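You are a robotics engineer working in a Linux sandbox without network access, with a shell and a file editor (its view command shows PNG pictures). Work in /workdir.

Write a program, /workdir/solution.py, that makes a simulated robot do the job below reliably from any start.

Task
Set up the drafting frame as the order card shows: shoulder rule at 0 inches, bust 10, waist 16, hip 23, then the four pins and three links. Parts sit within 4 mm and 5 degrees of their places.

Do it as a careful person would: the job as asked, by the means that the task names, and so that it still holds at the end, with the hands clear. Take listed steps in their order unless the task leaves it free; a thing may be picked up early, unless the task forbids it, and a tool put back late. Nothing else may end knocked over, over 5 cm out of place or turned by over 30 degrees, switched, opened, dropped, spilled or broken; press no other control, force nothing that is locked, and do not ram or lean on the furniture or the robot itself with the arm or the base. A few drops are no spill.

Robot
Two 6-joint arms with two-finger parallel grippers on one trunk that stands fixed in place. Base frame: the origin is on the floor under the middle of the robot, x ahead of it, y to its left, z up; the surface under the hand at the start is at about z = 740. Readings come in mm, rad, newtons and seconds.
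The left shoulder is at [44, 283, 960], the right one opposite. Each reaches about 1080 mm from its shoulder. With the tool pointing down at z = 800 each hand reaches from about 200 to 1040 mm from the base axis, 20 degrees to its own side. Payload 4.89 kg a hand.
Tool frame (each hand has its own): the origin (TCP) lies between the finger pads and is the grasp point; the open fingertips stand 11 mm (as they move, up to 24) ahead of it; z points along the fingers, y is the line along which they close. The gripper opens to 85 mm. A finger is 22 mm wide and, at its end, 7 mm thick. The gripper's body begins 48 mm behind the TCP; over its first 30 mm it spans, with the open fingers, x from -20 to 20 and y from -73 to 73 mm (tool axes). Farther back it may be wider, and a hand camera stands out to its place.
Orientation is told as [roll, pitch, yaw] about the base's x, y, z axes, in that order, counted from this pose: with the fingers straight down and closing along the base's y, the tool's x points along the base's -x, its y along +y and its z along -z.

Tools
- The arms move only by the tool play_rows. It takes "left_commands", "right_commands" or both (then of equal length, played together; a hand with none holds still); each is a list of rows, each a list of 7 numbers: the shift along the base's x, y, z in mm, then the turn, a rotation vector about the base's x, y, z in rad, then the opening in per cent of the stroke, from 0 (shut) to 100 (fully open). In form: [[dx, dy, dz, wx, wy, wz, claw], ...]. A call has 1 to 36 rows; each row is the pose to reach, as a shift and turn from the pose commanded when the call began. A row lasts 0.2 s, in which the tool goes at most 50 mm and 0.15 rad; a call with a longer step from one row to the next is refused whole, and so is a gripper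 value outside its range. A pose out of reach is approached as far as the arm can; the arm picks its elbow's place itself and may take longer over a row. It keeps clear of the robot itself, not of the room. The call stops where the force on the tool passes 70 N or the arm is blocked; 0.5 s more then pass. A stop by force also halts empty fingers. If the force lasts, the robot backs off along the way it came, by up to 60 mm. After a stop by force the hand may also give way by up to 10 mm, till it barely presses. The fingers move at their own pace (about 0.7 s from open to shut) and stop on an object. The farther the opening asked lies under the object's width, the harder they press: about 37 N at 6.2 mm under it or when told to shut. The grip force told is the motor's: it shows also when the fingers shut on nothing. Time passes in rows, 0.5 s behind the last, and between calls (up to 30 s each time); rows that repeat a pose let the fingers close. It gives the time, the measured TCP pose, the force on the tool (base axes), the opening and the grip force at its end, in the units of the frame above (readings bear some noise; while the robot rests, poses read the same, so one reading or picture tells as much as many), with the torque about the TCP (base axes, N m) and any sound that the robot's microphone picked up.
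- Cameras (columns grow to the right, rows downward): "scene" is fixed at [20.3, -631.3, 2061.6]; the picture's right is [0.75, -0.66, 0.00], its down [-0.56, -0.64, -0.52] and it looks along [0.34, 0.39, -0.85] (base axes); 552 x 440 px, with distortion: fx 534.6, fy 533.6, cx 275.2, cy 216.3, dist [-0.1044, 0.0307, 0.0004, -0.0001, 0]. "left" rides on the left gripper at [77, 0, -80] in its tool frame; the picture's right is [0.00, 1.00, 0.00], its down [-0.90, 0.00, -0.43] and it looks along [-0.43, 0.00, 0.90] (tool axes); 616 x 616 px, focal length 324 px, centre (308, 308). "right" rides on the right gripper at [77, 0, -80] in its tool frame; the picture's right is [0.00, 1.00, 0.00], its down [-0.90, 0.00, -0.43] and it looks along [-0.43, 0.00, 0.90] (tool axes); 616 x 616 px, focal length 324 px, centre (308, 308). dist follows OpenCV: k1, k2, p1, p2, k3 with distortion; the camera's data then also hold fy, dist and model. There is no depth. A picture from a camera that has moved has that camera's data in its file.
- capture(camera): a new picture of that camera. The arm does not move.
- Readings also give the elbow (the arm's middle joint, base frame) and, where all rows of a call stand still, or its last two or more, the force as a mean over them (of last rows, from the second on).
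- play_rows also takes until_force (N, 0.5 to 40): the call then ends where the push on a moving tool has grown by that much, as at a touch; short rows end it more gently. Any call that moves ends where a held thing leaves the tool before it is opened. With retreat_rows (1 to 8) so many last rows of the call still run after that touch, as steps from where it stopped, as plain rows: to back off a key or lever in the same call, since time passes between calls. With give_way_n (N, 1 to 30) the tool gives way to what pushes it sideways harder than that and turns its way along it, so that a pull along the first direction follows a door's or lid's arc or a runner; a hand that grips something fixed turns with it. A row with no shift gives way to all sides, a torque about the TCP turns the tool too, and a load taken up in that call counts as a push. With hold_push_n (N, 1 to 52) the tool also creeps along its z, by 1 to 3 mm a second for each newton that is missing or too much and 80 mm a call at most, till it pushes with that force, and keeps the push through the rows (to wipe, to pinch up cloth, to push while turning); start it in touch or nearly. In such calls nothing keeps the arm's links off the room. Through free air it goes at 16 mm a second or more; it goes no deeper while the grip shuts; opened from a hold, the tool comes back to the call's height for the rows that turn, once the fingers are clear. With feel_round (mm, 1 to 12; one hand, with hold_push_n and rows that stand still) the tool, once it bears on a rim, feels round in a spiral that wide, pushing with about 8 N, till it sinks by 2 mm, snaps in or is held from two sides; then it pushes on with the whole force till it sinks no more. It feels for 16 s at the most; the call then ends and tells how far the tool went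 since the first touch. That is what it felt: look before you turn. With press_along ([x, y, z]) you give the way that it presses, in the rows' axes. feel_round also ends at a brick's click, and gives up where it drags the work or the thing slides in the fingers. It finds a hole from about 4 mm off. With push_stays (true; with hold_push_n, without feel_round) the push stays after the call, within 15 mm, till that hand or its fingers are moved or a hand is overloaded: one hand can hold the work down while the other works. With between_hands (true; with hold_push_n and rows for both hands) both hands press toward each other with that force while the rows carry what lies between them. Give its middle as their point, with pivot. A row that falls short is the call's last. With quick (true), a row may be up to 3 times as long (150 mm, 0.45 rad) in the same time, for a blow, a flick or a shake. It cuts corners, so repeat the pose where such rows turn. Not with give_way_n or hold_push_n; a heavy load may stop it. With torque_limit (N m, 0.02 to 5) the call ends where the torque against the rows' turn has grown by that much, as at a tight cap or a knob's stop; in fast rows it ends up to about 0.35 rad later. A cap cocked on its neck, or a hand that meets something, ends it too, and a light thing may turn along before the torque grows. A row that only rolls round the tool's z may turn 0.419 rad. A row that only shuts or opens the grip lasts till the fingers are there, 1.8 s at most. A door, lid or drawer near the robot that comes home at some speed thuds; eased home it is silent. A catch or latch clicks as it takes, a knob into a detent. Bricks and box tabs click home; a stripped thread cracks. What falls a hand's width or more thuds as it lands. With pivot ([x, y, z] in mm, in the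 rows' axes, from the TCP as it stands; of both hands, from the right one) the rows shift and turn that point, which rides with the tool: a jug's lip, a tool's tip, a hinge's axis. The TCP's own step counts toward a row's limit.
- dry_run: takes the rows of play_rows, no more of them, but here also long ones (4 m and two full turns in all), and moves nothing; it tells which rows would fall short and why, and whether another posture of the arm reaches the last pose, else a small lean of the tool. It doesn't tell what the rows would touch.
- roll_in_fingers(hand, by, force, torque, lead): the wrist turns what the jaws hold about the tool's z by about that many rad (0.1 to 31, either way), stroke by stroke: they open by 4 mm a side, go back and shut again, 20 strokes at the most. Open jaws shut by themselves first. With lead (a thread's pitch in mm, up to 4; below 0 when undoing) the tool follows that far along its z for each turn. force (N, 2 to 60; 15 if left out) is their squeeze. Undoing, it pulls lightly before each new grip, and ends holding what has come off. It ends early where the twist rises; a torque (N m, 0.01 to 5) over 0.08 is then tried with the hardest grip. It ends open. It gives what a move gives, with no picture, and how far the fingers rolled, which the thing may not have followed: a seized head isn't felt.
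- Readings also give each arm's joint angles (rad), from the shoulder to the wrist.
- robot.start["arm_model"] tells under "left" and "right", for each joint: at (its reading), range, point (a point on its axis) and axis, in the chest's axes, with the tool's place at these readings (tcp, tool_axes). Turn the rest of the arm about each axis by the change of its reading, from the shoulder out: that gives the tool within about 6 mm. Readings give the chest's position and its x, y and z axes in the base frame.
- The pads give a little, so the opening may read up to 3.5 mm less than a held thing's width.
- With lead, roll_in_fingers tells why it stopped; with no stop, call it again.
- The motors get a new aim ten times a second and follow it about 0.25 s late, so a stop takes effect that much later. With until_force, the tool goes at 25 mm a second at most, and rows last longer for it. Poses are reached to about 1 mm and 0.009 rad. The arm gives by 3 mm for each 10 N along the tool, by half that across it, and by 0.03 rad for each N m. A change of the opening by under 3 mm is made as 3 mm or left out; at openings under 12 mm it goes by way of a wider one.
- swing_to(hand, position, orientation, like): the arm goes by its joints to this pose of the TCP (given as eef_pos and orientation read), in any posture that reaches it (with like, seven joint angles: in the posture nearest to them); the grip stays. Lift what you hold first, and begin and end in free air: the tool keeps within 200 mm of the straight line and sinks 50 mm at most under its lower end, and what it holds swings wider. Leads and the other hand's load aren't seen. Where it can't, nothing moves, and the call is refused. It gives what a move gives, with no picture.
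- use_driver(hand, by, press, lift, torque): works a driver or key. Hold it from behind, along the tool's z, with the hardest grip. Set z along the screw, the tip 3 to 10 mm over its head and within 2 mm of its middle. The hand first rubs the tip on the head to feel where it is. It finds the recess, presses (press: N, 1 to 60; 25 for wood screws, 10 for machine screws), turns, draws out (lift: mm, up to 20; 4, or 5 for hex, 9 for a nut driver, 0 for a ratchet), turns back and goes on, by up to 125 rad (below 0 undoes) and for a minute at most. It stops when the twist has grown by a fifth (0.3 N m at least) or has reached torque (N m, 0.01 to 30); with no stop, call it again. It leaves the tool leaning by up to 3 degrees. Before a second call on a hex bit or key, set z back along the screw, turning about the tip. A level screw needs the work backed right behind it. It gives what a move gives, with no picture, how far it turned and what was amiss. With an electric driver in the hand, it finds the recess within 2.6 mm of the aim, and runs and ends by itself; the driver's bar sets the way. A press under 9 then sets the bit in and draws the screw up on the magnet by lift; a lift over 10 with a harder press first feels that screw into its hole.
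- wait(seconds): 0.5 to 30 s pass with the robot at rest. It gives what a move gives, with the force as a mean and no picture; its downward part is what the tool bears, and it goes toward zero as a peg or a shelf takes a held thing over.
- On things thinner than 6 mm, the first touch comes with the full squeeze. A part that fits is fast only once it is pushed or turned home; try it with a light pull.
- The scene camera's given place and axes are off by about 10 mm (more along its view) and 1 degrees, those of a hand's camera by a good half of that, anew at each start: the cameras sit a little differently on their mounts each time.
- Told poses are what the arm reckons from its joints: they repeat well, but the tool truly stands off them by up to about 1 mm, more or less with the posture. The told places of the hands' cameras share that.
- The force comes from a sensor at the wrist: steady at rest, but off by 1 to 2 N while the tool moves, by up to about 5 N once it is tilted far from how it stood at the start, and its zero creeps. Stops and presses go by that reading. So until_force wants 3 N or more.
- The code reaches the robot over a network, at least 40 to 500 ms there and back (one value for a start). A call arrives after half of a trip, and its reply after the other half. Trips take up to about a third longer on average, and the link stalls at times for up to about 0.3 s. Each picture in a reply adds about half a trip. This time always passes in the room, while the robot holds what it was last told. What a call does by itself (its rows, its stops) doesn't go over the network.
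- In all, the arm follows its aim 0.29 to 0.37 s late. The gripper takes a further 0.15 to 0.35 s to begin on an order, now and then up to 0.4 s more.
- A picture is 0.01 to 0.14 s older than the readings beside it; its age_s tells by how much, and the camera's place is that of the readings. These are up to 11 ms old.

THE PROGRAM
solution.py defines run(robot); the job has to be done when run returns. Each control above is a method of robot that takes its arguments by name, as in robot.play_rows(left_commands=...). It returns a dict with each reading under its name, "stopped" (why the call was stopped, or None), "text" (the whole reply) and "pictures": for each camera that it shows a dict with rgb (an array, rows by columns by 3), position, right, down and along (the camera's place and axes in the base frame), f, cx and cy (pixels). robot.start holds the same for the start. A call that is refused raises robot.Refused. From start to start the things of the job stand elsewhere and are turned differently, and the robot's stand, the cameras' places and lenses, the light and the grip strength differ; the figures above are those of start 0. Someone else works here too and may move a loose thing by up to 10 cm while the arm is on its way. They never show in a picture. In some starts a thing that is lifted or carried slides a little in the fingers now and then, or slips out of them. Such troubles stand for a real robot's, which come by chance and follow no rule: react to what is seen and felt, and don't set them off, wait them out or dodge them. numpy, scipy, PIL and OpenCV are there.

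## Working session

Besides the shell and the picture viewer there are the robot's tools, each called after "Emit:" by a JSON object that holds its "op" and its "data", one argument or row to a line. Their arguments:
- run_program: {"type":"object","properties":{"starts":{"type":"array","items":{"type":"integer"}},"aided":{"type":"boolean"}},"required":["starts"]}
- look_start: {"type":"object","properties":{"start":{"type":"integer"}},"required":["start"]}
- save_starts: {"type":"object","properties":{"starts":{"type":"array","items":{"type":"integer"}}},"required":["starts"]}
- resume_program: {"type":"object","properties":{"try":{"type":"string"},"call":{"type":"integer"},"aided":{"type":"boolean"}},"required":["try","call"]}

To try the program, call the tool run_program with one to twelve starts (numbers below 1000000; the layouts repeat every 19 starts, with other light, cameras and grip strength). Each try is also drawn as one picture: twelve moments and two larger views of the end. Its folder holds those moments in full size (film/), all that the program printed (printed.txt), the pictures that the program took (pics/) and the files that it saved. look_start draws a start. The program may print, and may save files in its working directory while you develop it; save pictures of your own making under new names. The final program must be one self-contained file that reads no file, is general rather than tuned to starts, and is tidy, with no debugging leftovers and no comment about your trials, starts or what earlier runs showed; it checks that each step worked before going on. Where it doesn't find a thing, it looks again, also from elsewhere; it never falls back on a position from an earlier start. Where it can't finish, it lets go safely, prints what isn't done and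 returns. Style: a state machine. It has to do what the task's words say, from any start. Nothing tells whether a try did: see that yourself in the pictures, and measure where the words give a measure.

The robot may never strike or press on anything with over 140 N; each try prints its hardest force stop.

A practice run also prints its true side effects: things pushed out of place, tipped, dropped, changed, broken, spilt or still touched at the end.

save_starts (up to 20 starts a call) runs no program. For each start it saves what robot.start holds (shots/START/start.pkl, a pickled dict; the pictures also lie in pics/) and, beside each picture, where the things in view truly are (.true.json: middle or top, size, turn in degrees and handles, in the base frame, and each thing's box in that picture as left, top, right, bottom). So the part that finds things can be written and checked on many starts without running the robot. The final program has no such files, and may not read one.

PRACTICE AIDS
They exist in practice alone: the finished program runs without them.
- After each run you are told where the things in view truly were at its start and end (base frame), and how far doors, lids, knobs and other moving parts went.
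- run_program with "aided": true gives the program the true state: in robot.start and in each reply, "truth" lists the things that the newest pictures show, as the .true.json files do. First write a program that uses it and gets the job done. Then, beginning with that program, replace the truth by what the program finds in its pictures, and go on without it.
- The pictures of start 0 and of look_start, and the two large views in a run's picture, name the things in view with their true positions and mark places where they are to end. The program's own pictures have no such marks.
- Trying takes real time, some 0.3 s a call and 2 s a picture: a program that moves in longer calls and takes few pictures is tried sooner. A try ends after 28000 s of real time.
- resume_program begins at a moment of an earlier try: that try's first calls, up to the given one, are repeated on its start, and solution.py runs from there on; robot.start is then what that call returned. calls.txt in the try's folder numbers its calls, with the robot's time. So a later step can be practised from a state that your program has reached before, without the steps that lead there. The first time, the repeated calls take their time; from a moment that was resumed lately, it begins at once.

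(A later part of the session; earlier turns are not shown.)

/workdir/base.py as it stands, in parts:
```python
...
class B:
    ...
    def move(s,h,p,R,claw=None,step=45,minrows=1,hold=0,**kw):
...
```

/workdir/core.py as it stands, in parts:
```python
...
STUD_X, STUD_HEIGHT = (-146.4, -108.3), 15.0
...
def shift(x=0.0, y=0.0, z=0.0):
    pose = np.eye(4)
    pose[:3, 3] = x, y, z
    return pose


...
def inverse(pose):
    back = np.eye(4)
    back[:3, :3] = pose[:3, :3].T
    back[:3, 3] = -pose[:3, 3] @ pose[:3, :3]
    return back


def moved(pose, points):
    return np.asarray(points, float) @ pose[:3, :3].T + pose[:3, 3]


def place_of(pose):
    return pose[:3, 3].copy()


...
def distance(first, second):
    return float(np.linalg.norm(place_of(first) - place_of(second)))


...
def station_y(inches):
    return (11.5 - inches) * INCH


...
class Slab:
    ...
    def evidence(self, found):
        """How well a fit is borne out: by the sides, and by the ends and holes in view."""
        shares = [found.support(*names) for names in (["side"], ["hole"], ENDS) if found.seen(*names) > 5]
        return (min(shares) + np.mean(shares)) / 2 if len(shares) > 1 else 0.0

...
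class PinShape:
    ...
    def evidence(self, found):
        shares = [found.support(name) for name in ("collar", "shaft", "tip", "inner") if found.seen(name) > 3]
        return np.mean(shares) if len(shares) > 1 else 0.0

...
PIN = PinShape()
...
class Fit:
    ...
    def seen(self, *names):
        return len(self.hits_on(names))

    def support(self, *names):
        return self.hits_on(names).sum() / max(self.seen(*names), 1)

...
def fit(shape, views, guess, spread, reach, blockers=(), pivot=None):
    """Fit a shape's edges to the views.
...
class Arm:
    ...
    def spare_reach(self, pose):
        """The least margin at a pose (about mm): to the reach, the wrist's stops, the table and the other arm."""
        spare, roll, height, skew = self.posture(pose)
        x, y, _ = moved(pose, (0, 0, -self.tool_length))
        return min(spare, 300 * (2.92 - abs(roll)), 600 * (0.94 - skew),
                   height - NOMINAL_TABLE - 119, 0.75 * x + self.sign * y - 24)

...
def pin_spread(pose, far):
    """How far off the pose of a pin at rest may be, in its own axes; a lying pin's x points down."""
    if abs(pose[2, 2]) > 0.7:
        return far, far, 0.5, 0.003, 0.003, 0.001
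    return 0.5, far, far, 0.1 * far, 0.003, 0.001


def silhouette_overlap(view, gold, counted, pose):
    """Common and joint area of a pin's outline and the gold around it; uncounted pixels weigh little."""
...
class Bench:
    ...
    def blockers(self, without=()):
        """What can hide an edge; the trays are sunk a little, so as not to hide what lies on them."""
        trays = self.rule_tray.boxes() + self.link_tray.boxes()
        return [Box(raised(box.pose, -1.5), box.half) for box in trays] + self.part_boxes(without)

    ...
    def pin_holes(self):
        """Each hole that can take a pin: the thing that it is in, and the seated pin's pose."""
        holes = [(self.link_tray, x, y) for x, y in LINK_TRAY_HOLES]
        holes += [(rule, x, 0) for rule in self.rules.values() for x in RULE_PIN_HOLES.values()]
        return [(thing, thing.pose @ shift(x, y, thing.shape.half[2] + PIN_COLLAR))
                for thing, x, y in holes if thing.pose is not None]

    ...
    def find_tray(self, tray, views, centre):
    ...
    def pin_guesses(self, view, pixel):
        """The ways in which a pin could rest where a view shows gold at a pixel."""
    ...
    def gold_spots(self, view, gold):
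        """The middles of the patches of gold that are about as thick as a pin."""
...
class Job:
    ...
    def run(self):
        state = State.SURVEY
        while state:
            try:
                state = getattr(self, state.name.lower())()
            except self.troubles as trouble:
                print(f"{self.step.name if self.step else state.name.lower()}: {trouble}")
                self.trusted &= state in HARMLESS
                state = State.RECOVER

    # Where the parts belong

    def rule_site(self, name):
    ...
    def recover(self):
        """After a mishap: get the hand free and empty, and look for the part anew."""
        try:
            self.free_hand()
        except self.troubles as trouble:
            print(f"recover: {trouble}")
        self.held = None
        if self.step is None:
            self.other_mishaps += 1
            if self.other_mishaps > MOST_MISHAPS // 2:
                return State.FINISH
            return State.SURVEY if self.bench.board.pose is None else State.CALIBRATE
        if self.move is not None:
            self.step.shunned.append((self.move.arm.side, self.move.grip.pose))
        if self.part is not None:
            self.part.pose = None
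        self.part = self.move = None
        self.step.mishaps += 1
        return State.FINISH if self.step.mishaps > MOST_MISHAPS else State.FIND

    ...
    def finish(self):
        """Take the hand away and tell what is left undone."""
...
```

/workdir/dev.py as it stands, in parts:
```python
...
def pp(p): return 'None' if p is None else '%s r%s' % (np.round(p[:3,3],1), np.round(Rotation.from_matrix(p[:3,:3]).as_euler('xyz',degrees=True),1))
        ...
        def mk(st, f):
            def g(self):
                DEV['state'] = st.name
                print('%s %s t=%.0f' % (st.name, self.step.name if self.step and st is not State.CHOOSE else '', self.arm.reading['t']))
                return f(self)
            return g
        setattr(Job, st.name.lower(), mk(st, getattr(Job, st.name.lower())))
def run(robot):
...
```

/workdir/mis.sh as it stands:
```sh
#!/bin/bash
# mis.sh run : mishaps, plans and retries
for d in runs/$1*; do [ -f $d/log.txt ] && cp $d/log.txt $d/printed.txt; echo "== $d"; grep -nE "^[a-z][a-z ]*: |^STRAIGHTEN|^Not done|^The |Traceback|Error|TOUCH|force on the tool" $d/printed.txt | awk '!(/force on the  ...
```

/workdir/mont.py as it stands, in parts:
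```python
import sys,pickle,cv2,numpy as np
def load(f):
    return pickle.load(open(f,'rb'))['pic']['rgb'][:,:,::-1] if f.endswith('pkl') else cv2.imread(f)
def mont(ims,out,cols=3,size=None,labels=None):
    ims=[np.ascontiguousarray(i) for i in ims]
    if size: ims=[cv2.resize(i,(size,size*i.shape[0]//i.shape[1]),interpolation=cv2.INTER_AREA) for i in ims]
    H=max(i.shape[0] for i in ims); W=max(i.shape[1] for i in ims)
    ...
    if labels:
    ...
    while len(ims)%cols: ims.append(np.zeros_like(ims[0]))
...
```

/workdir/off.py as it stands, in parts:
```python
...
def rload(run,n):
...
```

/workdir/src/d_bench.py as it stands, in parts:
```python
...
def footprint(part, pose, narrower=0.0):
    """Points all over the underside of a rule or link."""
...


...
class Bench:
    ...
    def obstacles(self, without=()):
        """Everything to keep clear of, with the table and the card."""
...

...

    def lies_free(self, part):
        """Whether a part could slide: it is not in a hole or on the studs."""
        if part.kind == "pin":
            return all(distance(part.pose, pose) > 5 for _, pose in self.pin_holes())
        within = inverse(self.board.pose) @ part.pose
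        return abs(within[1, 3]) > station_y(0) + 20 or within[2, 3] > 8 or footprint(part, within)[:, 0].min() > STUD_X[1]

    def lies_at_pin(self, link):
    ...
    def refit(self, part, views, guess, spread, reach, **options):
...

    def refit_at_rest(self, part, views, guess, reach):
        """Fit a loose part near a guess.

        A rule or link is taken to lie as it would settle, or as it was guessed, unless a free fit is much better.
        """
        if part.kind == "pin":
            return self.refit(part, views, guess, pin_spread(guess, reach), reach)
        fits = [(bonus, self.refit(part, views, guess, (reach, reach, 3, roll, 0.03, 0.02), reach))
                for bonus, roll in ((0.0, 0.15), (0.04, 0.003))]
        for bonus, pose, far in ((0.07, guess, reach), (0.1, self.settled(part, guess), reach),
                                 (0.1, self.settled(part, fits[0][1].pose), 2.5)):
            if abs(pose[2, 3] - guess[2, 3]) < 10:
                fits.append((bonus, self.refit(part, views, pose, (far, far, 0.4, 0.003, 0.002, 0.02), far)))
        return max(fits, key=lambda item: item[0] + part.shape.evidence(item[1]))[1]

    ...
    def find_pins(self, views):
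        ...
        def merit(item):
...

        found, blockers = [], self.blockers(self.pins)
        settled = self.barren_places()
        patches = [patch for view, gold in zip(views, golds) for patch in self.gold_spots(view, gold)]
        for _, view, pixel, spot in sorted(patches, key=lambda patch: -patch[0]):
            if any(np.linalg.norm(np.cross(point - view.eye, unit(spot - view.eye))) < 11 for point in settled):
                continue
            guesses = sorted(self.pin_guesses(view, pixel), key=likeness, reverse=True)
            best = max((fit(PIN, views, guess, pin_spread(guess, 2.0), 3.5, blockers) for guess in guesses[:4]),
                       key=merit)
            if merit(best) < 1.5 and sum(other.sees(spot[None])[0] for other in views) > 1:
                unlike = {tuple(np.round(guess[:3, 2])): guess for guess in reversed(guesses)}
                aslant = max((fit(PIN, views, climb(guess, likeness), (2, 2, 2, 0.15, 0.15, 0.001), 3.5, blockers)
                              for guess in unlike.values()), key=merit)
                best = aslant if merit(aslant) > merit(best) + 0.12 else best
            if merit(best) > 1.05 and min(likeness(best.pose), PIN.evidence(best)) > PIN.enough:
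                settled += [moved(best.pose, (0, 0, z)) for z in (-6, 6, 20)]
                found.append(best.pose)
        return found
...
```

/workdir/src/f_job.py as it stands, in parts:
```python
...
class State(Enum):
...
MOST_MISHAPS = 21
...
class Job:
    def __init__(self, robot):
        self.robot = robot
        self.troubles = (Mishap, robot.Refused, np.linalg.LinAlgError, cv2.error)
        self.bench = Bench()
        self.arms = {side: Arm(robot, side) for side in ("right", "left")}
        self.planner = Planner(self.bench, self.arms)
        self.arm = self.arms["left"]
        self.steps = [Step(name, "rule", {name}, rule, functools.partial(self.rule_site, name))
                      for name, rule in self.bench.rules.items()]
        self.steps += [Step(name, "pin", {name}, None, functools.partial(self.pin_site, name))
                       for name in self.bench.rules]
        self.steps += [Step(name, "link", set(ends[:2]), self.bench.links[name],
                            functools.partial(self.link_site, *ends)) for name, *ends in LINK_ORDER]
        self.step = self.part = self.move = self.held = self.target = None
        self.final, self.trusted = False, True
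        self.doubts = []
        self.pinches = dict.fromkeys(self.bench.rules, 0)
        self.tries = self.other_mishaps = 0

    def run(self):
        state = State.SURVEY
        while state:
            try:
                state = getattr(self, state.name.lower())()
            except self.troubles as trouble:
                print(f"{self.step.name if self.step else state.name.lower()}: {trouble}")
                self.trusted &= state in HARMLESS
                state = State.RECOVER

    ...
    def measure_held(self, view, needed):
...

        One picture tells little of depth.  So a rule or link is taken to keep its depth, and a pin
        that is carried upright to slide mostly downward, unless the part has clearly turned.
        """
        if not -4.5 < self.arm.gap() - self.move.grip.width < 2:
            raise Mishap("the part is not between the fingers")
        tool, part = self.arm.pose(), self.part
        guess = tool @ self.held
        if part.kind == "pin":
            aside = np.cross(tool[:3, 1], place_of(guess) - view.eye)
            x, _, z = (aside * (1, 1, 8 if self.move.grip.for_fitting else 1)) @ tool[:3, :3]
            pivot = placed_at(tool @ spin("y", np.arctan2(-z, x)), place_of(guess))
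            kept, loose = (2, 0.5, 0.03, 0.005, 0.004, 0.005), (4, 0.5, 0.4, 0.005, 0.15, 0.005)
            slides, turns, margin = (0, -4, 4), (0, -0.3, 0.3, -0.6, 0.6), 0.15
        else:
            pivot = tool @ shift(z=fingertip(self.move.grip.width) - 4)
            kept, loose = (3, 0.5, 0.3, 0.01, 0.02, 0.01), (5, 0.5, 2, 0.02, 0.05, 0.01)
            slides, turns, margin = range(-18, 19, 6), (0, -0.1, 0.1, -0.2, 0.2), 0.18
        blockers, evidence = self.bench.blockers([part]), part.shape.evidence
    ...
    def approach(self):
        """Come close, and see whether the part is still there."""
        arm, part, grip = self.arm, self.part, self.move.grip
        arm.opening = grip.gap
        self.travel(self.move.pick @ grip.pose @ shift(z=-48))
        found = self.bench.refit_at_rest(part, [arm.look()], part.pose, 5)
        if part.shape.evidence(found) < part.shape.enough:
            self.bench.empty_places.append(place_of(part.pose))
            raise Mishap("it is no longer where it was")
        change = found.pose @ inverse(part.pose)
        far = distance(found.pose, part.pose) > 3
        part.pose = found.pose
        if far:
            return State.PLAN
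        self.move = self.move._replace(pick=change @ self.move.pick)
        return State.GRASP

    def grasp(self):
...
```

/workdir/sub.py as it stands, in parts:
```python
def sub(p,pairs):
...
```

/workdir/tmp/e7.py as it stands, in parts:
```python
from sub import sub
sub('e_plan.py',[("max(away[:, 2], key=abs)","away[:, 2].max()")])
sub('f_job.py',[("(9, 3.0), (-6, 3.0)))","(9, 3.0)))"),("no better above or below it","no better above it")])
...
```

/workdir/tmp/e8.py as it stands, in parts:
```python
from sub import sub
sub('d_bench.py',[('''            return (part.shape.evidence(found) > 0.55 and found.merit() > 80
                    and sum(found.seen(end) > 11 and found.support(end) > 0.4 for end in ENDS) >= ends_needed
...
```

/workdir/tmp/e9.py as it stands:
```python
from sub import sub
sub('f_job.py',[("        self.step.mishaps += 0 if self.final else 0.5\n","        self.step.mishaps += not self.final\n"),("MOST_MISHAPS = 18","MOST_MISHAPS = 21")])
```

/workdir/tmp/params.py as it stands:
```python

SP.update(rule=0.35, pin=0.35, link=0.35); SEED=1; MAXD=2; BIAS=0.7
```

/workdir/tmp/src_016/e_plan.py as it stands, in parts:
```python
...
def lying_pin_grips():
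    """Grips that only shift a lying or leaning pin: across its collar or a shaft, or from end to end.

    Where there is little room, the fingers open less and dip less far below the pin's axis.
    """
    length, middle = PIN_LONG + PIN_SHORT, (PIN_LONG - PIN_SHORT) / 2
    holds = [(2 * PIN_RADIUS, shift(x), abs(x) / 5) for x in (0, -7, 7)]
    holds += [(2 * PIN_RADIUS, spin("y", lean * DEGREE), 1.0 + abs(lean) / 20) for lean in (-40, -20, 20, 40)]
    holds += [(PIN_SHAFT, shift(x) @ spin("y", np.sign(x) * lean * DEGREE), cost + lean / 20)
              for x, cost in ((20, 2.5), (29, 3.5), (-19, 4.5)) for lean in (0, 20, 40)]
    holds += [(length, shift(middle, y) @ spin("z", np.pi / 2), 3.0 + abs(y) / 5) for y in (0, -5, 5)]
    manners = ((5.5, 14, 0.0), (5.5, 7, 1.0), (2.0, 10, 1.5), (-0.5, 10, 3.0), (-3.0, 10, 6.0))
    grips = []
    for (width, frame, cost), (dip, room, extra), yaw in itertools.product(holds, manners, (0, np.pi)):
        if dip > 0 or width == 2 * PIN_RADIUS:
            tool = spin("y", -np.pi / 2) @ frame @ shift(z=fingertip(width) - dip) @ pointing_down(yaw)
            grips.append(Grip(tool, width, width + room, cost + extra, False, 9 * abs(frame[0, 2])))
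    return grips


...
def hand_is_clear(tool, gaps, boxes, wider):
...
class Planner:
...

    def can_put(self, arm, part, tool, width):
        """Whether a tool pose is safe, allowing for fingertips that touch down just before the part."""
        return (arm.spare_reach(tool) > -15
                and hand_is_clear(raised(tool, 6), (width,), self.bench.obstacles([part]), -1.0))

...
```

View /workdir/tmp/m.png

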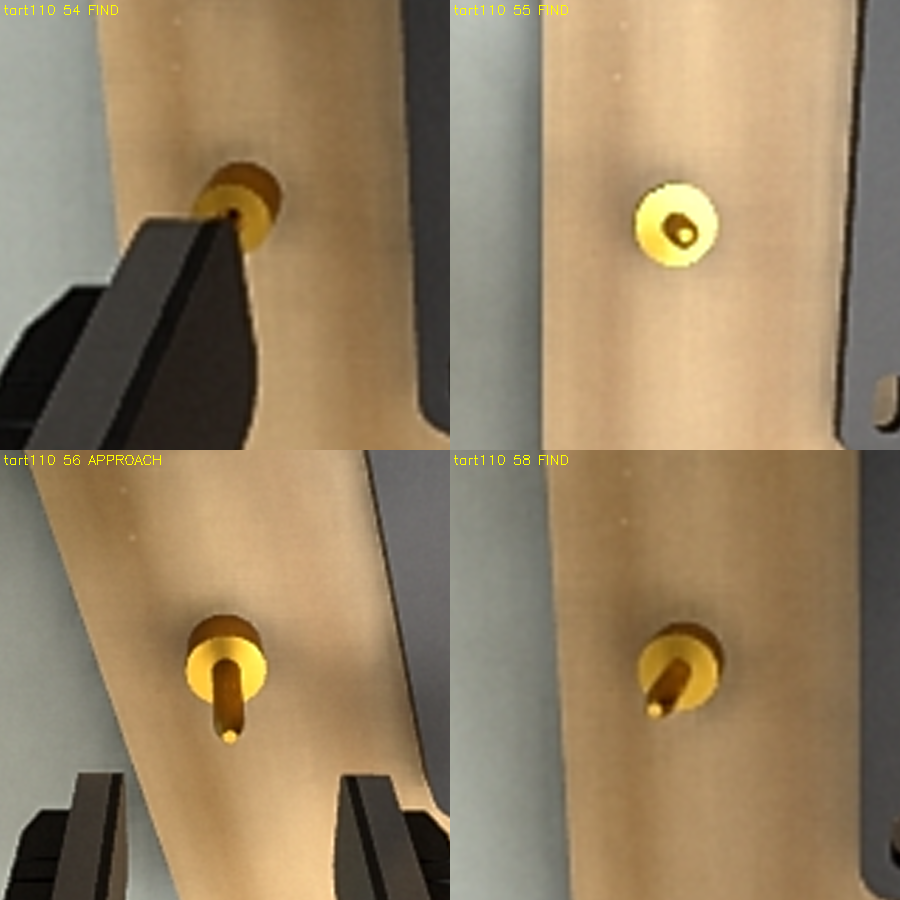

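```bash
cd /workdir && cat t30.py; sed -n 1,40p base.py; grep -n "class PinShape" -A75 src/b_vision.py
```

```text
# pin finding benchmark: t30.py PREFIX... (env V=1 verbose, ONLY=n,n)
from off import *
import sys,re,os
def tru(v): return [t for t in v.d['truth'] or [] if 'width pin' in t['name']]
ALL=[]
tot=dict(want=0,good=0,rough=0,false=0,miss=0,t=0,n=0)
for run in sorted(sum((glob.glob('runs/'+p+'*') for p in sys.argv[1:]),[])):
    txt=open(run+'/printed.txt').read(); out=[]
    for m in list(re.finditer(r'\[view (\d+) \w+\]\n   \[view (\d+) \w+\]\n    update',txt)):
        if os.environ.get('ONLY') and m.group(1) not in os.environ['ONLY'].split(','): continue
        d=pickle.load(open('%s/v%03d.pkl'%(run,int(m.group(1))),'rb'))
        if 'pin' not in (d['step'] or ''): continue
        vs=[rload(run,int(n)) for n in m.groups()]
        B=vs[0].B; B.pins=[p for p in B.pins if p.placed]; known=[place_of(p.pose) for p in B.pins]
        if B.link_tray.pose is None and vs[0].eye[1]<0: B.find_tray(B.link_tray,vs,moved(B.board.pose,(-20,-490,0)))
        t=time.time(); ps=B.find_pins(vs); tot['t']+=time.time()-t; tot['n']+=1
        T=[t for t in tru(vs[1]) if all(np.linalg.norm(t['centre']-k-(0,0,7))>5 for k in known)]
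        want=[t for t in T if all(v.sees(np.array([t['centre']]))[0] and np.linalg.norm(v.eye-t['centre'])<420 for v in vs)]
        s=[]; hit=[]
        for p,le in zip(ps,[(0,0)]*9):
            c=moved(p,(0,0,7)); t=min(T,key=lambda t:np.linalg.norm(c-t['centre'])) if T else None
            e=np.linalg.norm(c-t['centre']) if T else 99; dt=abs(np.degrees(np.arccos(np.clip(p[2,2],-1,1)))-t['tilt']) if T else 0
            k='good' if e<3.5 and dt<12 else 'rough' if e<20 else 'false'; tot[k]+=1; ALL.append((k,*le,t in want))
            if k!='false': hit.append(t)
            if k!='good' or os.environ.get('V'): s.append('%s e%.0f t%.0f %.2f/%.2f%s'%(k,e,dt,*le,'' if t in want else '*'))
        for t in want:
            tot['want']+=1
            if t not in hit: tot['miss']+=1; s.append('miss%s/%d'%(list(map(int,t['centre'])),t['tilt']))
        if s: out.append('%s:(%s)'%(m.group(1),', '.join(s)))
    if out: print(run[5:],' '.join(out),flush=True)
print(tot)
for w in (True,False):
    G=np.array([a[1:3] for a in ALL if a[0]=='good' and a[3]==w]); print(w,np.percentile(np.c_[G,G.sum(1)],(0,2,5,10,25,50),axis=0).T)
import numpy as np, cv2, pickle, json, time
from scipy.spatial.transform import Rotation as Rot
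np.set_printoptions(suppress=True,linewidth=200)
R0=np.diag([-1.,1.,-1.])
def rpy(r=0,p=0,y=0): return Rot.from_euler('xyz',[r,p,y]).as_matrix()@R0
class B:
    def __init__(s,robot):
        s.robot=robot; s.r=robot.start; s.claw={'left':100,'right':100}; s.n=0
        s.cmd={h:s.pose(h) for h in ('left','right')}
    def pose(s,h):
        return np.array(s.r[h+'_eef_pos'],float), rpy(*s.r[h+'_orientation'])
    def rows(s,h,p,R,claw,step=45,ang=0.13,minrows=1):
        p0,Rc=s.cmd[h]
        d=np.array(p,float)-p0; w=Rot.from_matrix(R@Rc.T).as_rotvec()
        n=int(max(minrows,np.ceil(np.linalg.norm(d)/step),np.ceil(np.linalg.norm(w)/ang)))
        return [list(map(float,np.r_[d*k/n,w*k/n,claw])) for k in range(1,n+1)]
    def move(s,h,p,R,claw=None,step=45,minrows=1,hold=0,**kw):
        if claw is not None: s.claw[h]=claw
        rows=s.rows(h,p,R,s.claw[h],step=step,minrows=minrows)
        rows+=[rows[-1]]*hold
        s.r=s.robot.play_rows(**{h+'_commands':rows},**kw)
        q,Rq=s.pose(h)
        s.cmd[h]=(np.array(p,float),R) if not s.r['stopped'] else (q,Rq)
        print('move',h,np.round(p,1),'err',np.round(q-p,1),'ang err',np.round(Rot.from_matrix(Rq@R.T).as_rotvec(),4),'F',s.r[h+'_contact_force'],'gap',s.r[h+'_finger_gap'],'t',s.r['t'],s.r['stopped'])
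        return s.r
    def cap(s,h,name):
        r=s.robot.capture(camera=h)
        pic=r['pictures'][h]
        pickle.dump(dict(pic=pic,r={k:v for k,v in s.r.items() if k!='pictures'},capkeys=list(r.keys())),open(name+'.pkl','wb'))
        return r
409:class PinShape:
410-    """A pin, its origin in the middle of its collar and its z along its long end."""
411-
412-    enough = 0.42
413-
414-    def __init__(self):
415-        angles = np.arange(36) * np.pi / 18
416-        self.around = np.column_stack([np.cos(angles), np.sin(angles)])
417-        profiles = (((-PIN_SHORT, 1.5), (2 - PIN_SHORT, 3), (-PIN_COLLAR, 3)),
418-                    ((-PIN_COLLAR, PIN_RADIUS), (PIN_COLLAR, PIN_RADIUS)),
419-                    ((PIN_COLLAR, 3), (PIN_LONG - 4.5, 3), (PIN_LONG, 1)))
420-        self.solids = [np.array([(*(radius * way), z) for z, radius in profile for way in self.around])
421-                       for profile in profiles]
422-
423-    def hulls(self, view, pose):
424-        """For each of its three pieces, the corners of the outline: (points, pixels)."""
425-        hulls = []
426-        for points in self.solids:
427-            pixels = view.project(moved(pose, points))[0].astype(np.float32)
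428-            order = cv2.convexHull(pixels, returnPoints=False).ravel()
429-            hulls.append((points[order], pixels[order]))
430-        return hulls
431-
432-    def edges(self, view, pose):
433-        """Its outline, and within that the collar's rim and the shaft on the camera's side."""
434-        if view.project(place_of(pose))[1] < PIN_LONG + 10:
435-            return []
436-        hulls = self.hulls(view, pose)
437-        eye = moved(inverse(pose), view.eye)
438-        front = 2 if eye[2] > 0 else 0
439-
440-        def beside(points, pieces):
441-            return np.array([all(cv2.pointPolygonTest(hulls[n][1], (float(u), float(v)), True) < -1.5 for n in pieces)
442-                             for u, v in view.project(moved(pose, points))[0]], bool)
443-
444-        shown = []
445-        for piece, (corners, pixels) in enumerate(hulls):
446-            spans = np.roll(corners, -1, axis=0) - corners
447-            lengths = np.linalg.norm(np.roll(pixels, -1, axis=0) - pixels, axis=1)
448-            along = np.interp(np.arange(0.5, lengths.sum(), 2.0), np.r_[0, lengths.cumsum()],
449-                              np.arange(len(corners) + 1))
450-            index = np.minimum(along.astype(int), len(corners) - 1)
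451-            points = corners[index] + spans[index] * (along - index)[:, None]
452-            outward = unit(np.cross(spans[index], points - eye))
453-            outward *= np.sign(np.sum(outward * (points - corners.mean(axis=0)), axis=1))[:, None]
454-            free = beside(points, {0, 1, 2} - {piece})
455-            tip = (piece != 1) & (np.hypot(points[:, 0], points[:, 1]) < 2.8)
456-            for name, chosen, test in (("collar" if piece == 1 else "shaft", free & ~tip, pin_edge),
457-                                       ("tip", free & tip, pin_edge),
458-                                       ("inner", ~free & (piece == front), any_edge)):
459-                shown.append(Edge(name, points[chosen], unit(spans[index])[chosen], outward[chosen], test))
460-        rim = flat_edge("inner", PIN_RADIUS * self.around, self.around, np.sign(eye[2]) * PIN_COLLAR, any_edge)
461-        chosen = (np.sum(unit(eye - rim.points) * rim.outward, axis=1) > 0.25) & beside(rim.points, [front])
462-        return shown + [Edge("inner", rim.points[chosen], rim.tangents[chosen], rim.outward[chosen], any_edge)]
463-
464-    def evidence(self, found):
465-        shares = [found.support(name) for name in ("collar", "shaft", "tip", "inner") if found.seen(name) > 3]
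466-        return np.mean(shares) if len(shares) > 1 else 0.0
467-
468-    def boxes(self, pose):
469-        return [Box(pose, np.array([PIN_RADIUS, PIN_RADIUS, PIN_COLLAR])),
470-                Box(pose @ shift(z=(PIN_LONG - PIN_SHORT) / 2), np.array([3, 3, (PIN_LONG + PIN_SHORT) / 2]))]
471-
472-
473-def rule_shape(colour):
474-    holes = [hole_edge("hole", x, 0, RULE_SIZE[2] / 2, darker_inside)
475-             for x in (*RULE_STUD_HOLES, *RULE_PIN_HOLES.values())]
476-    test = brighter_inside if colour is is_white else functools.partial(rule_edge, colour)
477-    return Slab(RULE_SIZE, colour, test, holes, use_foot=False)
478-
479-
480-def link_shape(span):
481-    slots = [hole_edge(end, way * span / 2, 0, LINK_HEIGHT / 2, slot_edge, stretch=3.0)
482-             for way, end in zip((-1, 1), ENDS)]
483-    return Slab((span + 2 * LINK_OVERHANG, LINK_WIDTH, LINK_HEIGHT), is_dark, link_edge, slots,
484-                corner=5.0, smear=4.0)
```

```bash
cd /workdir && cat off.py; cat > t44.py <<'EOF'
from off import *
import core
vs=[rload('runs/017_start110',n) for n in (54,55)]
B=vs[0].B; B.pins=[]
B.find_tray(B.link_tray,vs,moved(B.board.pose,(-20,-490,0)))
print([np.round(place_of(p),1) for t,p in B.pin_holes() if t is B.link_tray])
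golds,counted=zip(*map(B.gold_in,vs))
def likeness(pose):
    c,j=np.sum([silhouette_overlap(*e,pose) for e in zip(vs,golds,counted)],axis=0); return c/max(j,1)
for view,gold in zip(vs,golds):
    for th,v,px,spot in B.gold_spots(view,gold):
        if spot[0]<730: continue
        print('patch',th,px,spot)
        gs=sorted(B.pin_guesses(v,px),key=likeness,reverse=True)
        for g in gs[:4]+[g for g in gs[4:] if g[2,2]>0.9]:
            F=fit(PIN,vs,g,pin_spread(g,2.0),3.5,B.blockers([]))
            print(np.round(place_of(g),1),g[2,2].round(1),'%.2f'%likeness(g),'->',np.round(place_of(F.pose),1),'%.2f %.2f'%(likeness(F.pose),PIN.evidence(F)),[(n,F.seen(n),round(F.support(n),2)) for n in np.unique(F.names)])
EOF
python3 t44.py
```

```text
import pickle,json,glob,cv2,numpy as np,time
import core as C
from core import *
from mont import mont
np.set_printoptions(suppress=True,linewidth=200,precision=2)
HE=pickle.load(open('tmp/he0.pkl','rb'))
def vload(f,side,corr=True):
    d=pickle.load(open(f,'rb')); v=View(d['pic'],d['r'].get(side+'_finger_gap',85.)); v.rgb=d['pic']['rgb']
    if corr: v.remount(twist(HE[side][:6]))
    return v
def draw(view,shape,pose,im=None,k=1,col=(0,255,0)):
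    if im is None: im=cv2.resize(np.ascontiguousarray(view.image.astype(np.uint8)[:,:,::-1]),None,fx=k,fy=k,interpolation=cv2.INTER_CUBIC)
    for e in shape.edges(view,pose):
        if len(e.points)==0: continue
        px,d=view.project(moved(pose,e.points))
        for (u,v),dd in zip(px,d):
            if dd>10: cv2.circle(im,(int(round((u+.5)*k-.5)),int(round((v+.5)*k-.5))),0,col,-1)
    return im
def pp(p): return '%s rpy %s'%(np.round(p[:3,3],1),np.round(Rotation.from_matrix(p[:3,:3]).as_euler('xyz',degrees=True),2))
def rload(run,n):
    if not run.startswith('runs'): run=sorted(glob.glob('runs/%s*'%run))[0]
    d=pickle.load(open('%s/v%03d.pkl'%(run,n),'rb')); pic=dict(d['pic']); pic['rgb']=cv2.imdecode(pic['jpg'],1)
    v=View(pic,d['gap']); v.told=d['told']; v.remount(d['corr']); v.d=d; v.rgb=pic['rgb']
    B=Bench(); named={t.name:t for t in B.things()}
    for name,pose,placed in d['things']:
        if name=='pin': t=Thing('pin','pin',PIN); B.pins.append(t)
        else: t=named[name]
        t.pose,t.placed=pose,placed
    v.B=B
    return v
def shape_of(B,name): return PIN if name=='pin' else next(t.shape for t in B.things() if t.name==name)
[array([ 580.1, -470.6,  761.9]), array([ 640.1, -470.6,  761.9]), array([ 700.1, -470.6,  761.9]), array([ 760.1, -470.6,  761.9])]
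patch 7.68950319500724 [330.13 247.33] [ 761.2  -471.26  760.62]
[ 760.2 -472.2  770.9] 1.0 0.88 -> [ 759.6 -471.2  770.7] 0.85 0.97 [(np.str_('collar'), 39, np.float64(0.95)), (np.str_('inner'), 15, np.float64(1.0))]
[ 760.1 -470.6  761.9] 1.0 0.79 -> [ 760.3 -470.6  761.7] 0.79 1.00 [(np.str_('collar'), 46, np.float64(1.0)), (np.str_('inner'), 20, np.float64(1.0))]
[ 760.4 -474.   764.4] 0.0 0.52 -> [ 760.3 -472.   764.3] 0.51 0.24 [(np.str_('collar'), 30, np.float64(0.53)), (np.str_('inner'), 15, np.float64(0.4)), (np.str_('shaft'), 46, np.float64(0.04)), (np.str_('tip'), 17, np.float64(0.0))]
[ 758.4 -471.5  764.4] 0.0 0.52 -> [ 758.3 -470.4  764.2] 0.49 0.27 [(np.str_('collar'), 35, np.float64(0.51)), (np.str_('inner'), 23, np.float64(0.52)), (np.str_('shaft'), 32, np.float64(0.06)), (np.str_('tip'), 14, np.float64(0.0))]
```

```bash
cd /workdir && cp -r src tmp/src_017 && cat > tmp/e60.py <<'EOF'
from sub import sub
sub('d_bench.py',[
('''    def lies_free(self, part):
        """Whether a part could slide: it is not in a hole or on the studs."""
        if part.kind == "pin":
            return all(distance(part.pose, pose) > 5 for _, pose in self.pin_holes())
        within = inverse(self.board.pose) @ part.pose
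        return abs(within[1, 3]) > station_y(0) + 20 or within[2, 3] > 8 or footprint(part, within)[:, 0].min() > STUD_X[1]
''','''    def is_in_hole(self, pose):
        return any(distance(pose, seat) < 5 for _, seat in self.pin_holes())

    def lies_free(self, part):
        """Whether a part could slide: it is not in a hole or on the studs."""
        if part.kind == "pin":
            return not self.is_in_hole(part.pose)
        within = inverse(self.board.pose) @ part.pose
        return (abs(within[1, 3]) > station_y(0) + 20 or within[2, 3] > 8
                or footprint(part, within)[:, 0].min() > STUD_X[1])
'''),
('''        if part.kind == "pin":
            return self.refit(part, views, guess, pin_spread(guess, reach), reach)
        fits = [(bonus''','''        if part.kind == "pin":
            return self.refit_pin(part, views, guess, reach)
        fits = [(bonus'''),
('''    def refit_at_rest(self, part, views, guess, reach):
''','''    def refit_pin(self, pin, views, guess, reach):
        """Fit a pin near a guess.  One that lies may have rolled or crept on a little."""
        found = self.refit(pin, views, guess, pin_spread(guess, reach), reach)
        if PIN.evidence(found) > 0.6 or abs(guess[2, 2]) > 0.7:
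            return found
        around = (shift(x, y) @ guess for x, y in itertools.product(range(-28, 29, 7), repeat=2))
        other = max((self.refit(pin, views, pose, pin_spread(guess, reach), reach) for pose in around),
                    key=PIN.evidence)
        return other if PIN.evidence(other) > 0.7 else found

    def refit_at_rest(self, part, views, guess, reach):
'''),
('''            best = max((fit(PIN, views, guess, pin_spread(guess, 2.0), 3.5, blockers) for guess in guesses[:4]),
                       key=merit)
''','''            best = max((fit(PIN, views, guess, pin_spread(guess, 2.0), 3.5, blockers) for guess in guesses[:4]),
                       key=lambda item: merit(item) + 0.12 * self.is_in_hole(item.pose))
'''),
])
sub('e_plan.py',[
("((20, 2.5), (29, 3.5), (-19, 4.5))","((20, 2.5), (29, 5.0), (-19, 5.0))"),
("(2.0, 10, 1.5), (-0.5, 10, 3.0), (-3.0, 10, 6.0))","(2.0, 10, 1.5), (-0.5, 10, 4.0))"),
('''    def can_put(self''','''    def can_take(self, arm, part, tool, grip):
        return (arm.spare_reach(tool) > 6
                and hand_is_clear(tool, (grip.gap, grip.width), self.bench.obstacles([part]), 0.7))

    def can_put(self'''),
])
sub('f_job.py',[
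('''        change = found.pose @ inverse(part.pose)
        far = distance(found.pose, part.pose) > 3
        part.pose = found.pose
        if far:
            return State.PLAN
        self.move = self.move._replace(pick=change @ self.move.pick)
        return State.GRASP
''','''        moved_by = distance(found.pose, part.pose)
        self.move = self.move._replace(pick=found.pose @ inverse(part.pose) @ self.move.pick)
        part.pose = found.pose
        if moved_by < 3:
            return State.GRASP
        self.step.mishaps += 1
        if self.step.mishaps > MOST_MISHAPS or not self.planner.can_take(arm, part, self.move.pick @ grip.pose, grip):
            return State.PLAN
        return State.GRASP if moved_by < 8 and part.kind == "pin" else State.APPROACH
'''),
('''        self.troubles = (Mishap, robot.Refused, np.linalg.LinAlgError, cv2.error)
''',''),
('''            except self.troubles as trouble:
                print(f"{self.step''','''            except Exception as trouble:
                print(f"{self.step'''),
('''        except self.troubles as trouble:
            print(f"recover''','''        except Exception as trouble:
            print(f"recover'''),
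('''        except self.troubles as trouble:
            print(f"The arm''','''        except Exception as trouble:
            print(f"The arm'''),
])
EOF
PYTHONPATH=. python3 tmp/e60.py; grep -n "self.robot" src/f_job.py; cat build.py; cat tmp/stop1.py
```

```text
57:        self.robot = robot
289:        views = [View(self.robot.start["pictures"][side], FULL_GAP) for side in self.arms]
import sys,glob
src=''.join(open(f).read().rstrip('\n')+'\n\n' for f in sorted(glob.glob('/workdir/src/[a-y]_*.py'))).rstrip('\n')+'\n'
open('/workdir/core.py','w').write(src)
if len(sys.argv)>1:
    tail=''.join(open(f).read() for f in sys.argv[1:] if f!='final')
    open('/workdir/solution.py','w').write(src+tail)

_choose = Job.choose
def choose(self):
    DEV['chosen'] = DEV.get('chosen', 0) + 1
    return State.FINISH if DEV['chosen'] > 1 else _choose(self)
Job.choose = choose
```

```bash
cd /workdir && cat > tmp/e61.py <<'EOF'
from sub import sub
sub('f_job.py',[
('''        while state:
''','''        while state is not State.FINISH:
'''),
('''                state = State.RECOVER

''','''                state = State.RECOVER
        self.finish()

'''),
('''        self.held = None
        if self.step is None:
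''','''        self.held = None
        if self.step is None or self.step.done:
'''),
])
EOF
PYTHONPATH=. python3 tmp/e61.py
python3 - <<'EOF'
s=open('/workdir/dev.py').read()
s=s.replace('''                return f(self)
            return g
''','''                try: return f(self)
                except (Mishap, self.robot.Refused): raise
                except Exception: print(traceback.format_exc()); raise
            return g
''')
open('/workdir/dev.py','w').write(s)
EOF
python3 build.py dev.py stress.py tmp/params.py && python3 -m pyflakes core.py; cat > t45.py <<'EOF'
from off import *
for n in (94,97,102,105,81):
    v=rload('runs/017_start115',n); B=v.B
    p=[p for p in B.pins if not p.placed and p.pose is not None][0]
    t=time.time(); F=B.refit_at_rest(p,[v],p.pose,5)
    print(n,pp(p.pose),'->',pp(F.pose),'%.2f'%PIN.evidence(F),'%.1fs'%(time.time()-t),[t['centre'] for t in v.d['truth'] if 'width pin' in t['name']])
EOF
python3 t45.py
```

```text
94 [ 582.8 -530.3  748.7] rpy [-1.49 89.98  2.43] -> [ 576.3 -531.2  748.8] rpy [ 5.76 89.98  2.13] 0.02 2.1s [[749.0, 355.0, 776.0], [542.0, -533.0, 748.0], [756.0, -52.0, 776.0], [803.0, 102.0, 776.0]]
97 [ 523.8 -534.4  748.1] rpy [179.55  89.99 179.78] -> [ 501.4 -535.3  747.6] rpy [12.29 90.   15.89] 0.76 3.3s [[749.0, 355.0, 776.0], [510.0, -535.0, 748.0], [756.0, -52.0, 776.0], [803.0, 102.0, 776.0]]
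102 [ 484.9 -536.5  748. ] rpy [-176.85   90.   -172.2 ] -> [ 471.  -537.7  747.8] rpy [-179.85   89.99 -175.66] 0.73 3.6s [[749.0, 355.0, 776.0], [479.0, -538.0, 748.0], [756.0, -52.0, 776.0], [803.0, 102.0, 776.0]]
105 [ 466.3 -539.   748.1] rpy [174.78  89.99 175.98] -> [ 453.1 -538.1  747.5] rpy [137.31  90.   140.93] 0.77 2.2s [[749.0, 355.0, 776.0], [462.0, -538.0, 748.0], [756.0, -52.0, 776.0], [803.0, 102.0, 776.0]]
81 [ 622.8 -531.6  747.9] rpy [-178.89   89.98  100.23] -> [ 622.8 -531.6  747.9] rpy [-178.89   89.98  100.23] 0.00 3.9s [[749.0, 355.0, 776.0], [559.0, -537.0, 748.0], [756.0, -52.0, 776.0], [803.0, 102.0, 776.0]]
python3.13: No module named pyflakes
```

Emit:
{"op": "run_program", "data": {
  "starts": [116],
  "aided": true
}}

```text
start 116: the program ran to its end; ended at 2181 s after 1225 calls; force stops 2, the hardest at 70 N; side effects: none; picture: runs/018_start116/film.png
truly, at the start (base frame, mm): drafting board middle [611.0, 59.0, 754.0], turned -87.0 degrees; white shoulder rule middle [618.0, 502.0, 757.0], turned -90.0 degrees; width pin middle [410.0, -461.0, 748.0], turned -91.0 degrees; yellow bust rule middle [618.0, 626.0, 757.0], turned -90.0 degrees; width pin middle [554.0, -510.0, 761.0], turned -4.0 degrees; green waist rule middle [618.0, 440.0, 757.0], turned -90.0 degrees; width pin middle [624.0, -511.0, 761.0], turned -105.0 degrees; blue hip rule middle [618.0, 564.0, 757.0], turned -90.0 degrees; width pin middle [666.0, -465.0, 768.0], turned 91.0 degrees; long link middle [603.0, -320.0, 760.0], turned 1.0 degrees; short link middle [604.0, -370.0, 760.0], turned 1.0 degrees; medium link middle [605.0, -420.0, 760.0], turned 1.0 degrees; link board middle [605.0, -398.0, 748.0], turned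 -89.0 degrees; rule board middle [618.0, 533.0, 746.0], turned -90.0 degrees
truly, at the end (base frame, mm): drafting board middle [611.0, 59.0, 754.0], turned -87.0 degrees; white shoulder rule middle [605.0, 354.0, 759.0], turned -86.0 degrees; width pin middle [742.0, 105.0, 776.0], turned -105.0 degrees; yellow bust rule middle [616.0, 98.0, 759.0], turned -87.0 degrees; width pin middle [698.0, -51.0, 776.0], turned -136.0 degrees; green waist rule middle [623.0, -55.0, 759.0], turned -87.0 degrees; width pin middle [783.0, -225.0, 776.0], turned 129.0 degrees; blue hip rule middle [632.0, -232.0, 759.0], turned -87.0 degrees; long link middle [711.0, 231.0, 778.0], turned -76.0 degrees; short link middle [719.0, 26.0, 787.0], turned 75.0 degrees; medium link middle [741.0, -138.0, 778.0], turned -64.0 degrees; rule board middle [618.0, 533.0, 746.0], turned -90.0 degrees; link board middle [605.0, -398.0, 748.0], turned -89.0 degrees
IGHT / 2), row) for x in STUD_X])
solution.py:689: RuntimeWarning: invalid value encountered in matmul
  Box(pose @ shift(z=(PIN_LONG - PIN_SHORT) / 2), np.array([3, 3, (PIN_LONG + PIN_SHORT) / 2]))]
solution.py:1097: RuntimeWarning: invalid value encountered in matmul
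  return Box(self.board.pose @ shift(*CARD_FOOT) @ spin("y", CARD_LEAN) @ shift(100, 0, 130),
solution.py:1538: RuntimeWarning: invalid value encountered in add
  if (box.pose[:3, 3] + span > low).all() and (box.pose[:3, 3] - span < high).all()]
solution.py:67: RuntimeWarning: invalid value encountered in matmul
  back[:3, 3] = -pose[:3, 3] @ pose[:3, :3]
solution.py:1903: RuntimeWarning: invalid value encountered in matmul
  change = arm.board @ inverse(self.bench.board.pose)
solution.py:1905: RuntimeWarning: invalid value encountered in matmul
  thing.pose = None if thing.pose is None else change @ thing.pose
  r = _umath_linalg.det(a, signature=signature)
drop: hip rule at y 18
hip rule: DROPPED
drop: hip rule at y -101
hip rule: DROPPED
drop: shoulder pin at y -406
shoulder pin: DROPPED
drop: bust pin at y -20
bust pin: DROPPED
straighten: the fingers met something on the way down
straighten: the fingers met something on the way down
straighten: the fingers met something on the way down
drop: bust pin at y -319
bust pin: DROPPED
bust pin: the fingers did not close on it
waist pin: it could not be brought over its place
drop: waist pin at y -295
waist pin: DROPPED
shoulder pin: (left hand): the force on the tool passed its limit at 70 N (the readings ar
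drop: shoulder pin at y -292
shoulder pin: DROPPED
nudge: pin left tip [22.  1.  4.] by [-90.  -5.   0.] [706.2 409.1 748.1] r[  -0.6   90.  
nudge: pin left tip [30.  1.  0.] by [-210.  -10.    0.] [622.4 404.8 747.7] r[   3.8   90
drop: hip pin at y 47
hip pin: DROPPED
drop: hip pin at y 31
hip pin: DROPPED
hip pin: it is not seated
hip pin: it could not be brought over its place
drop: short link at y -433
short link: DROPPED
short link: the waist rule is not where it was
short link: it is no longer where it was
short link: it was not found
short link: (left hand): the force on the tool passed its limit at 70 N (the readings are 
short link: it was not found
recover: SVD did not converge
short link: it was not found
recover: SVD did not converge
Not done: short link
```

```bash
cd /workdir && N=70 W=180 ./mis.sh 018_start116; grep -n "nan\|inf" runs/018_start116/printed.txt | head -5 | cut -c1-200
```

```text
== runs/018_start116
171:drop: hip rule at y 18
174:hip rule: DROPPED
225:drop: hip rule at y -101
228:hip rule: DROPPED
335:drop: shoulder pin at y -406
338:shoulder pin: DROPPED
418: play n=8 {'until_force': 6} -> TOUCH7 t=366 tcp [676.5 349.4 799.4] err [ 0.1 -0.1 9.8] [ 1. 2. -3.] F [-0.8 0. 1.8] gap 16.0
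461:drop: bust pin at y -20
464:bust pin: DROPPED
525:STRAIGHTEN t=427
579:STRAIGHTEN t=468
580: play n=11 {'until_force': 6} -> TOUCH9 t=474 tcp [672. 356.4 791. ] err [ 0.4 0.2 11.9] [-2. 2. -4.] F [-1.1 -0.8 1.5] gap 48.0
581:straighten: the fingers met something on the way down
585:STRAIGHTEN t=477
586: play n=11 {'until_force': 6} -> TOUCH10 t=482 tcp [672.3 355.9 790.7] err [ 0.7 -0.3 11.6] [ 0. 0. -4.] F [-0.5 -0.7 1.2] gap 48.0
587:straighten: the fingers met something on the way down
591:STRAIGHTEN t=485
592: play n=11 {'until_force': 6} -> TOUCH10 t=491 tcp [671.9 355.9 790.8] err [ 0.3 -0.3 11.7] [ 0. 0. -4.] F [-1.1 -0.1 1.3] gap 48.0
593:straighten: the fingers met something on the way down
647:drop: bust pin at y -319
650:bust pin: DROPPED
704:STRAIGHTEN t=570
720:bust pin: the fingers did not close on it
825: play n=8 {'until_force': 6} -> TOUCH8 t=692 tcp [663.2 -68.3 785.6] err [-0.2 -0. 4. ] [ 6. -1. 1.] F [ 0.1 -1. 2.5] gap 16.0
920:waist pin: it could not be brought over its place
922: play n=26 {'until_force': 5} -> TOUCH10 t=775 tcp [ 715.4 -350.2 782.7] err [ 1. -0. 70.4] [-2. 1. -6.] F [0.7 0. 2.9] gap 6.0
989:drop: waist pin at y -295
992:waist pin: DROPPED
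1066: play n=23 -> stopped in row 23 (left hand): the force on the tool passed its limit at 70 N (the readings are from after the stop); the commanded pose is now the measured one 
1067:shoulder pin: stopped in row 23 (left hand): the force on the tool passed its limit at 70 N (the readings are from after the stop); the commanded pose is now the measured one
1069: play n=26 {'until_force': 5} -> TOUCH8 t=898 tcp [ 670.8 -231.3 794. ] err [ 0.2 -0.5 78.9] [ 5. -15. 4.] F [-2.2 -1.1 0.5] gap 15.6
1213:drop: shoulder pin at y -292
1216:shoulder pin: DROPPED
1268:STRAIGHTEN t=996
1716:nudge: pin left tip [22. 1. 4.] by [-90. -5. 0.] [706.2 409.1 748.1] r[ -0.6 90. -166. ] 0.4s
1781:nudge: pin left tip [30. 1. 0.] by [-210. -10. 0.] [622.4 404.8 747.7] r[ 3.8 90. -172.9] 0.4s
1907:drop: hip pin at y 47
1910:hip pin: DROPPED
1980:drop: hip pin at y 31
1983:hip pin: DROPPED
2101:hip pin: it is not seated
2201: play n=8 {'until_force': 6} -> TOUCH6 t=1631 tcp [ 696.9 -241.5 803.8] err [-0.3 -0. 10.9] [ 5. -0. -1.] F [ 1.2 -1.6 2.6] gap 6.0
2233:hip pin: it could not be brought over its place
2235: play n=26 {'until_force': 5} -> TOUCH9 t=1650 tcp [ 744.9 -256.7 788.8] err [ 0.4 0.3 76. ] [-0. -2. 1.] F [ 1.3 -0.7 2.8] gap 6.0
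2545:drop: short link at y -433
2548:short link: DROPPED
2635:short link: the waist rule is not where it was
2655:short link: it is no longer where it was
2706:short link: it was not found
2712: play n=13 -> stopped in row 12 (left hand): the force on the tool passed its limit at 70 N (the readings are from after the stop); the commanded pose is now the measured one 
2713:short link: stopped in row 12 (left hand): the force on the tool passed its limit at 70 N (the readings are from after the stop); the commanded pose is now the measured one
2719:short link: it was not found
2721:recover: SVD did not converge
2723:short link: it was not found
2725:recover: SVD did not converge
2727:Not done: short link
```

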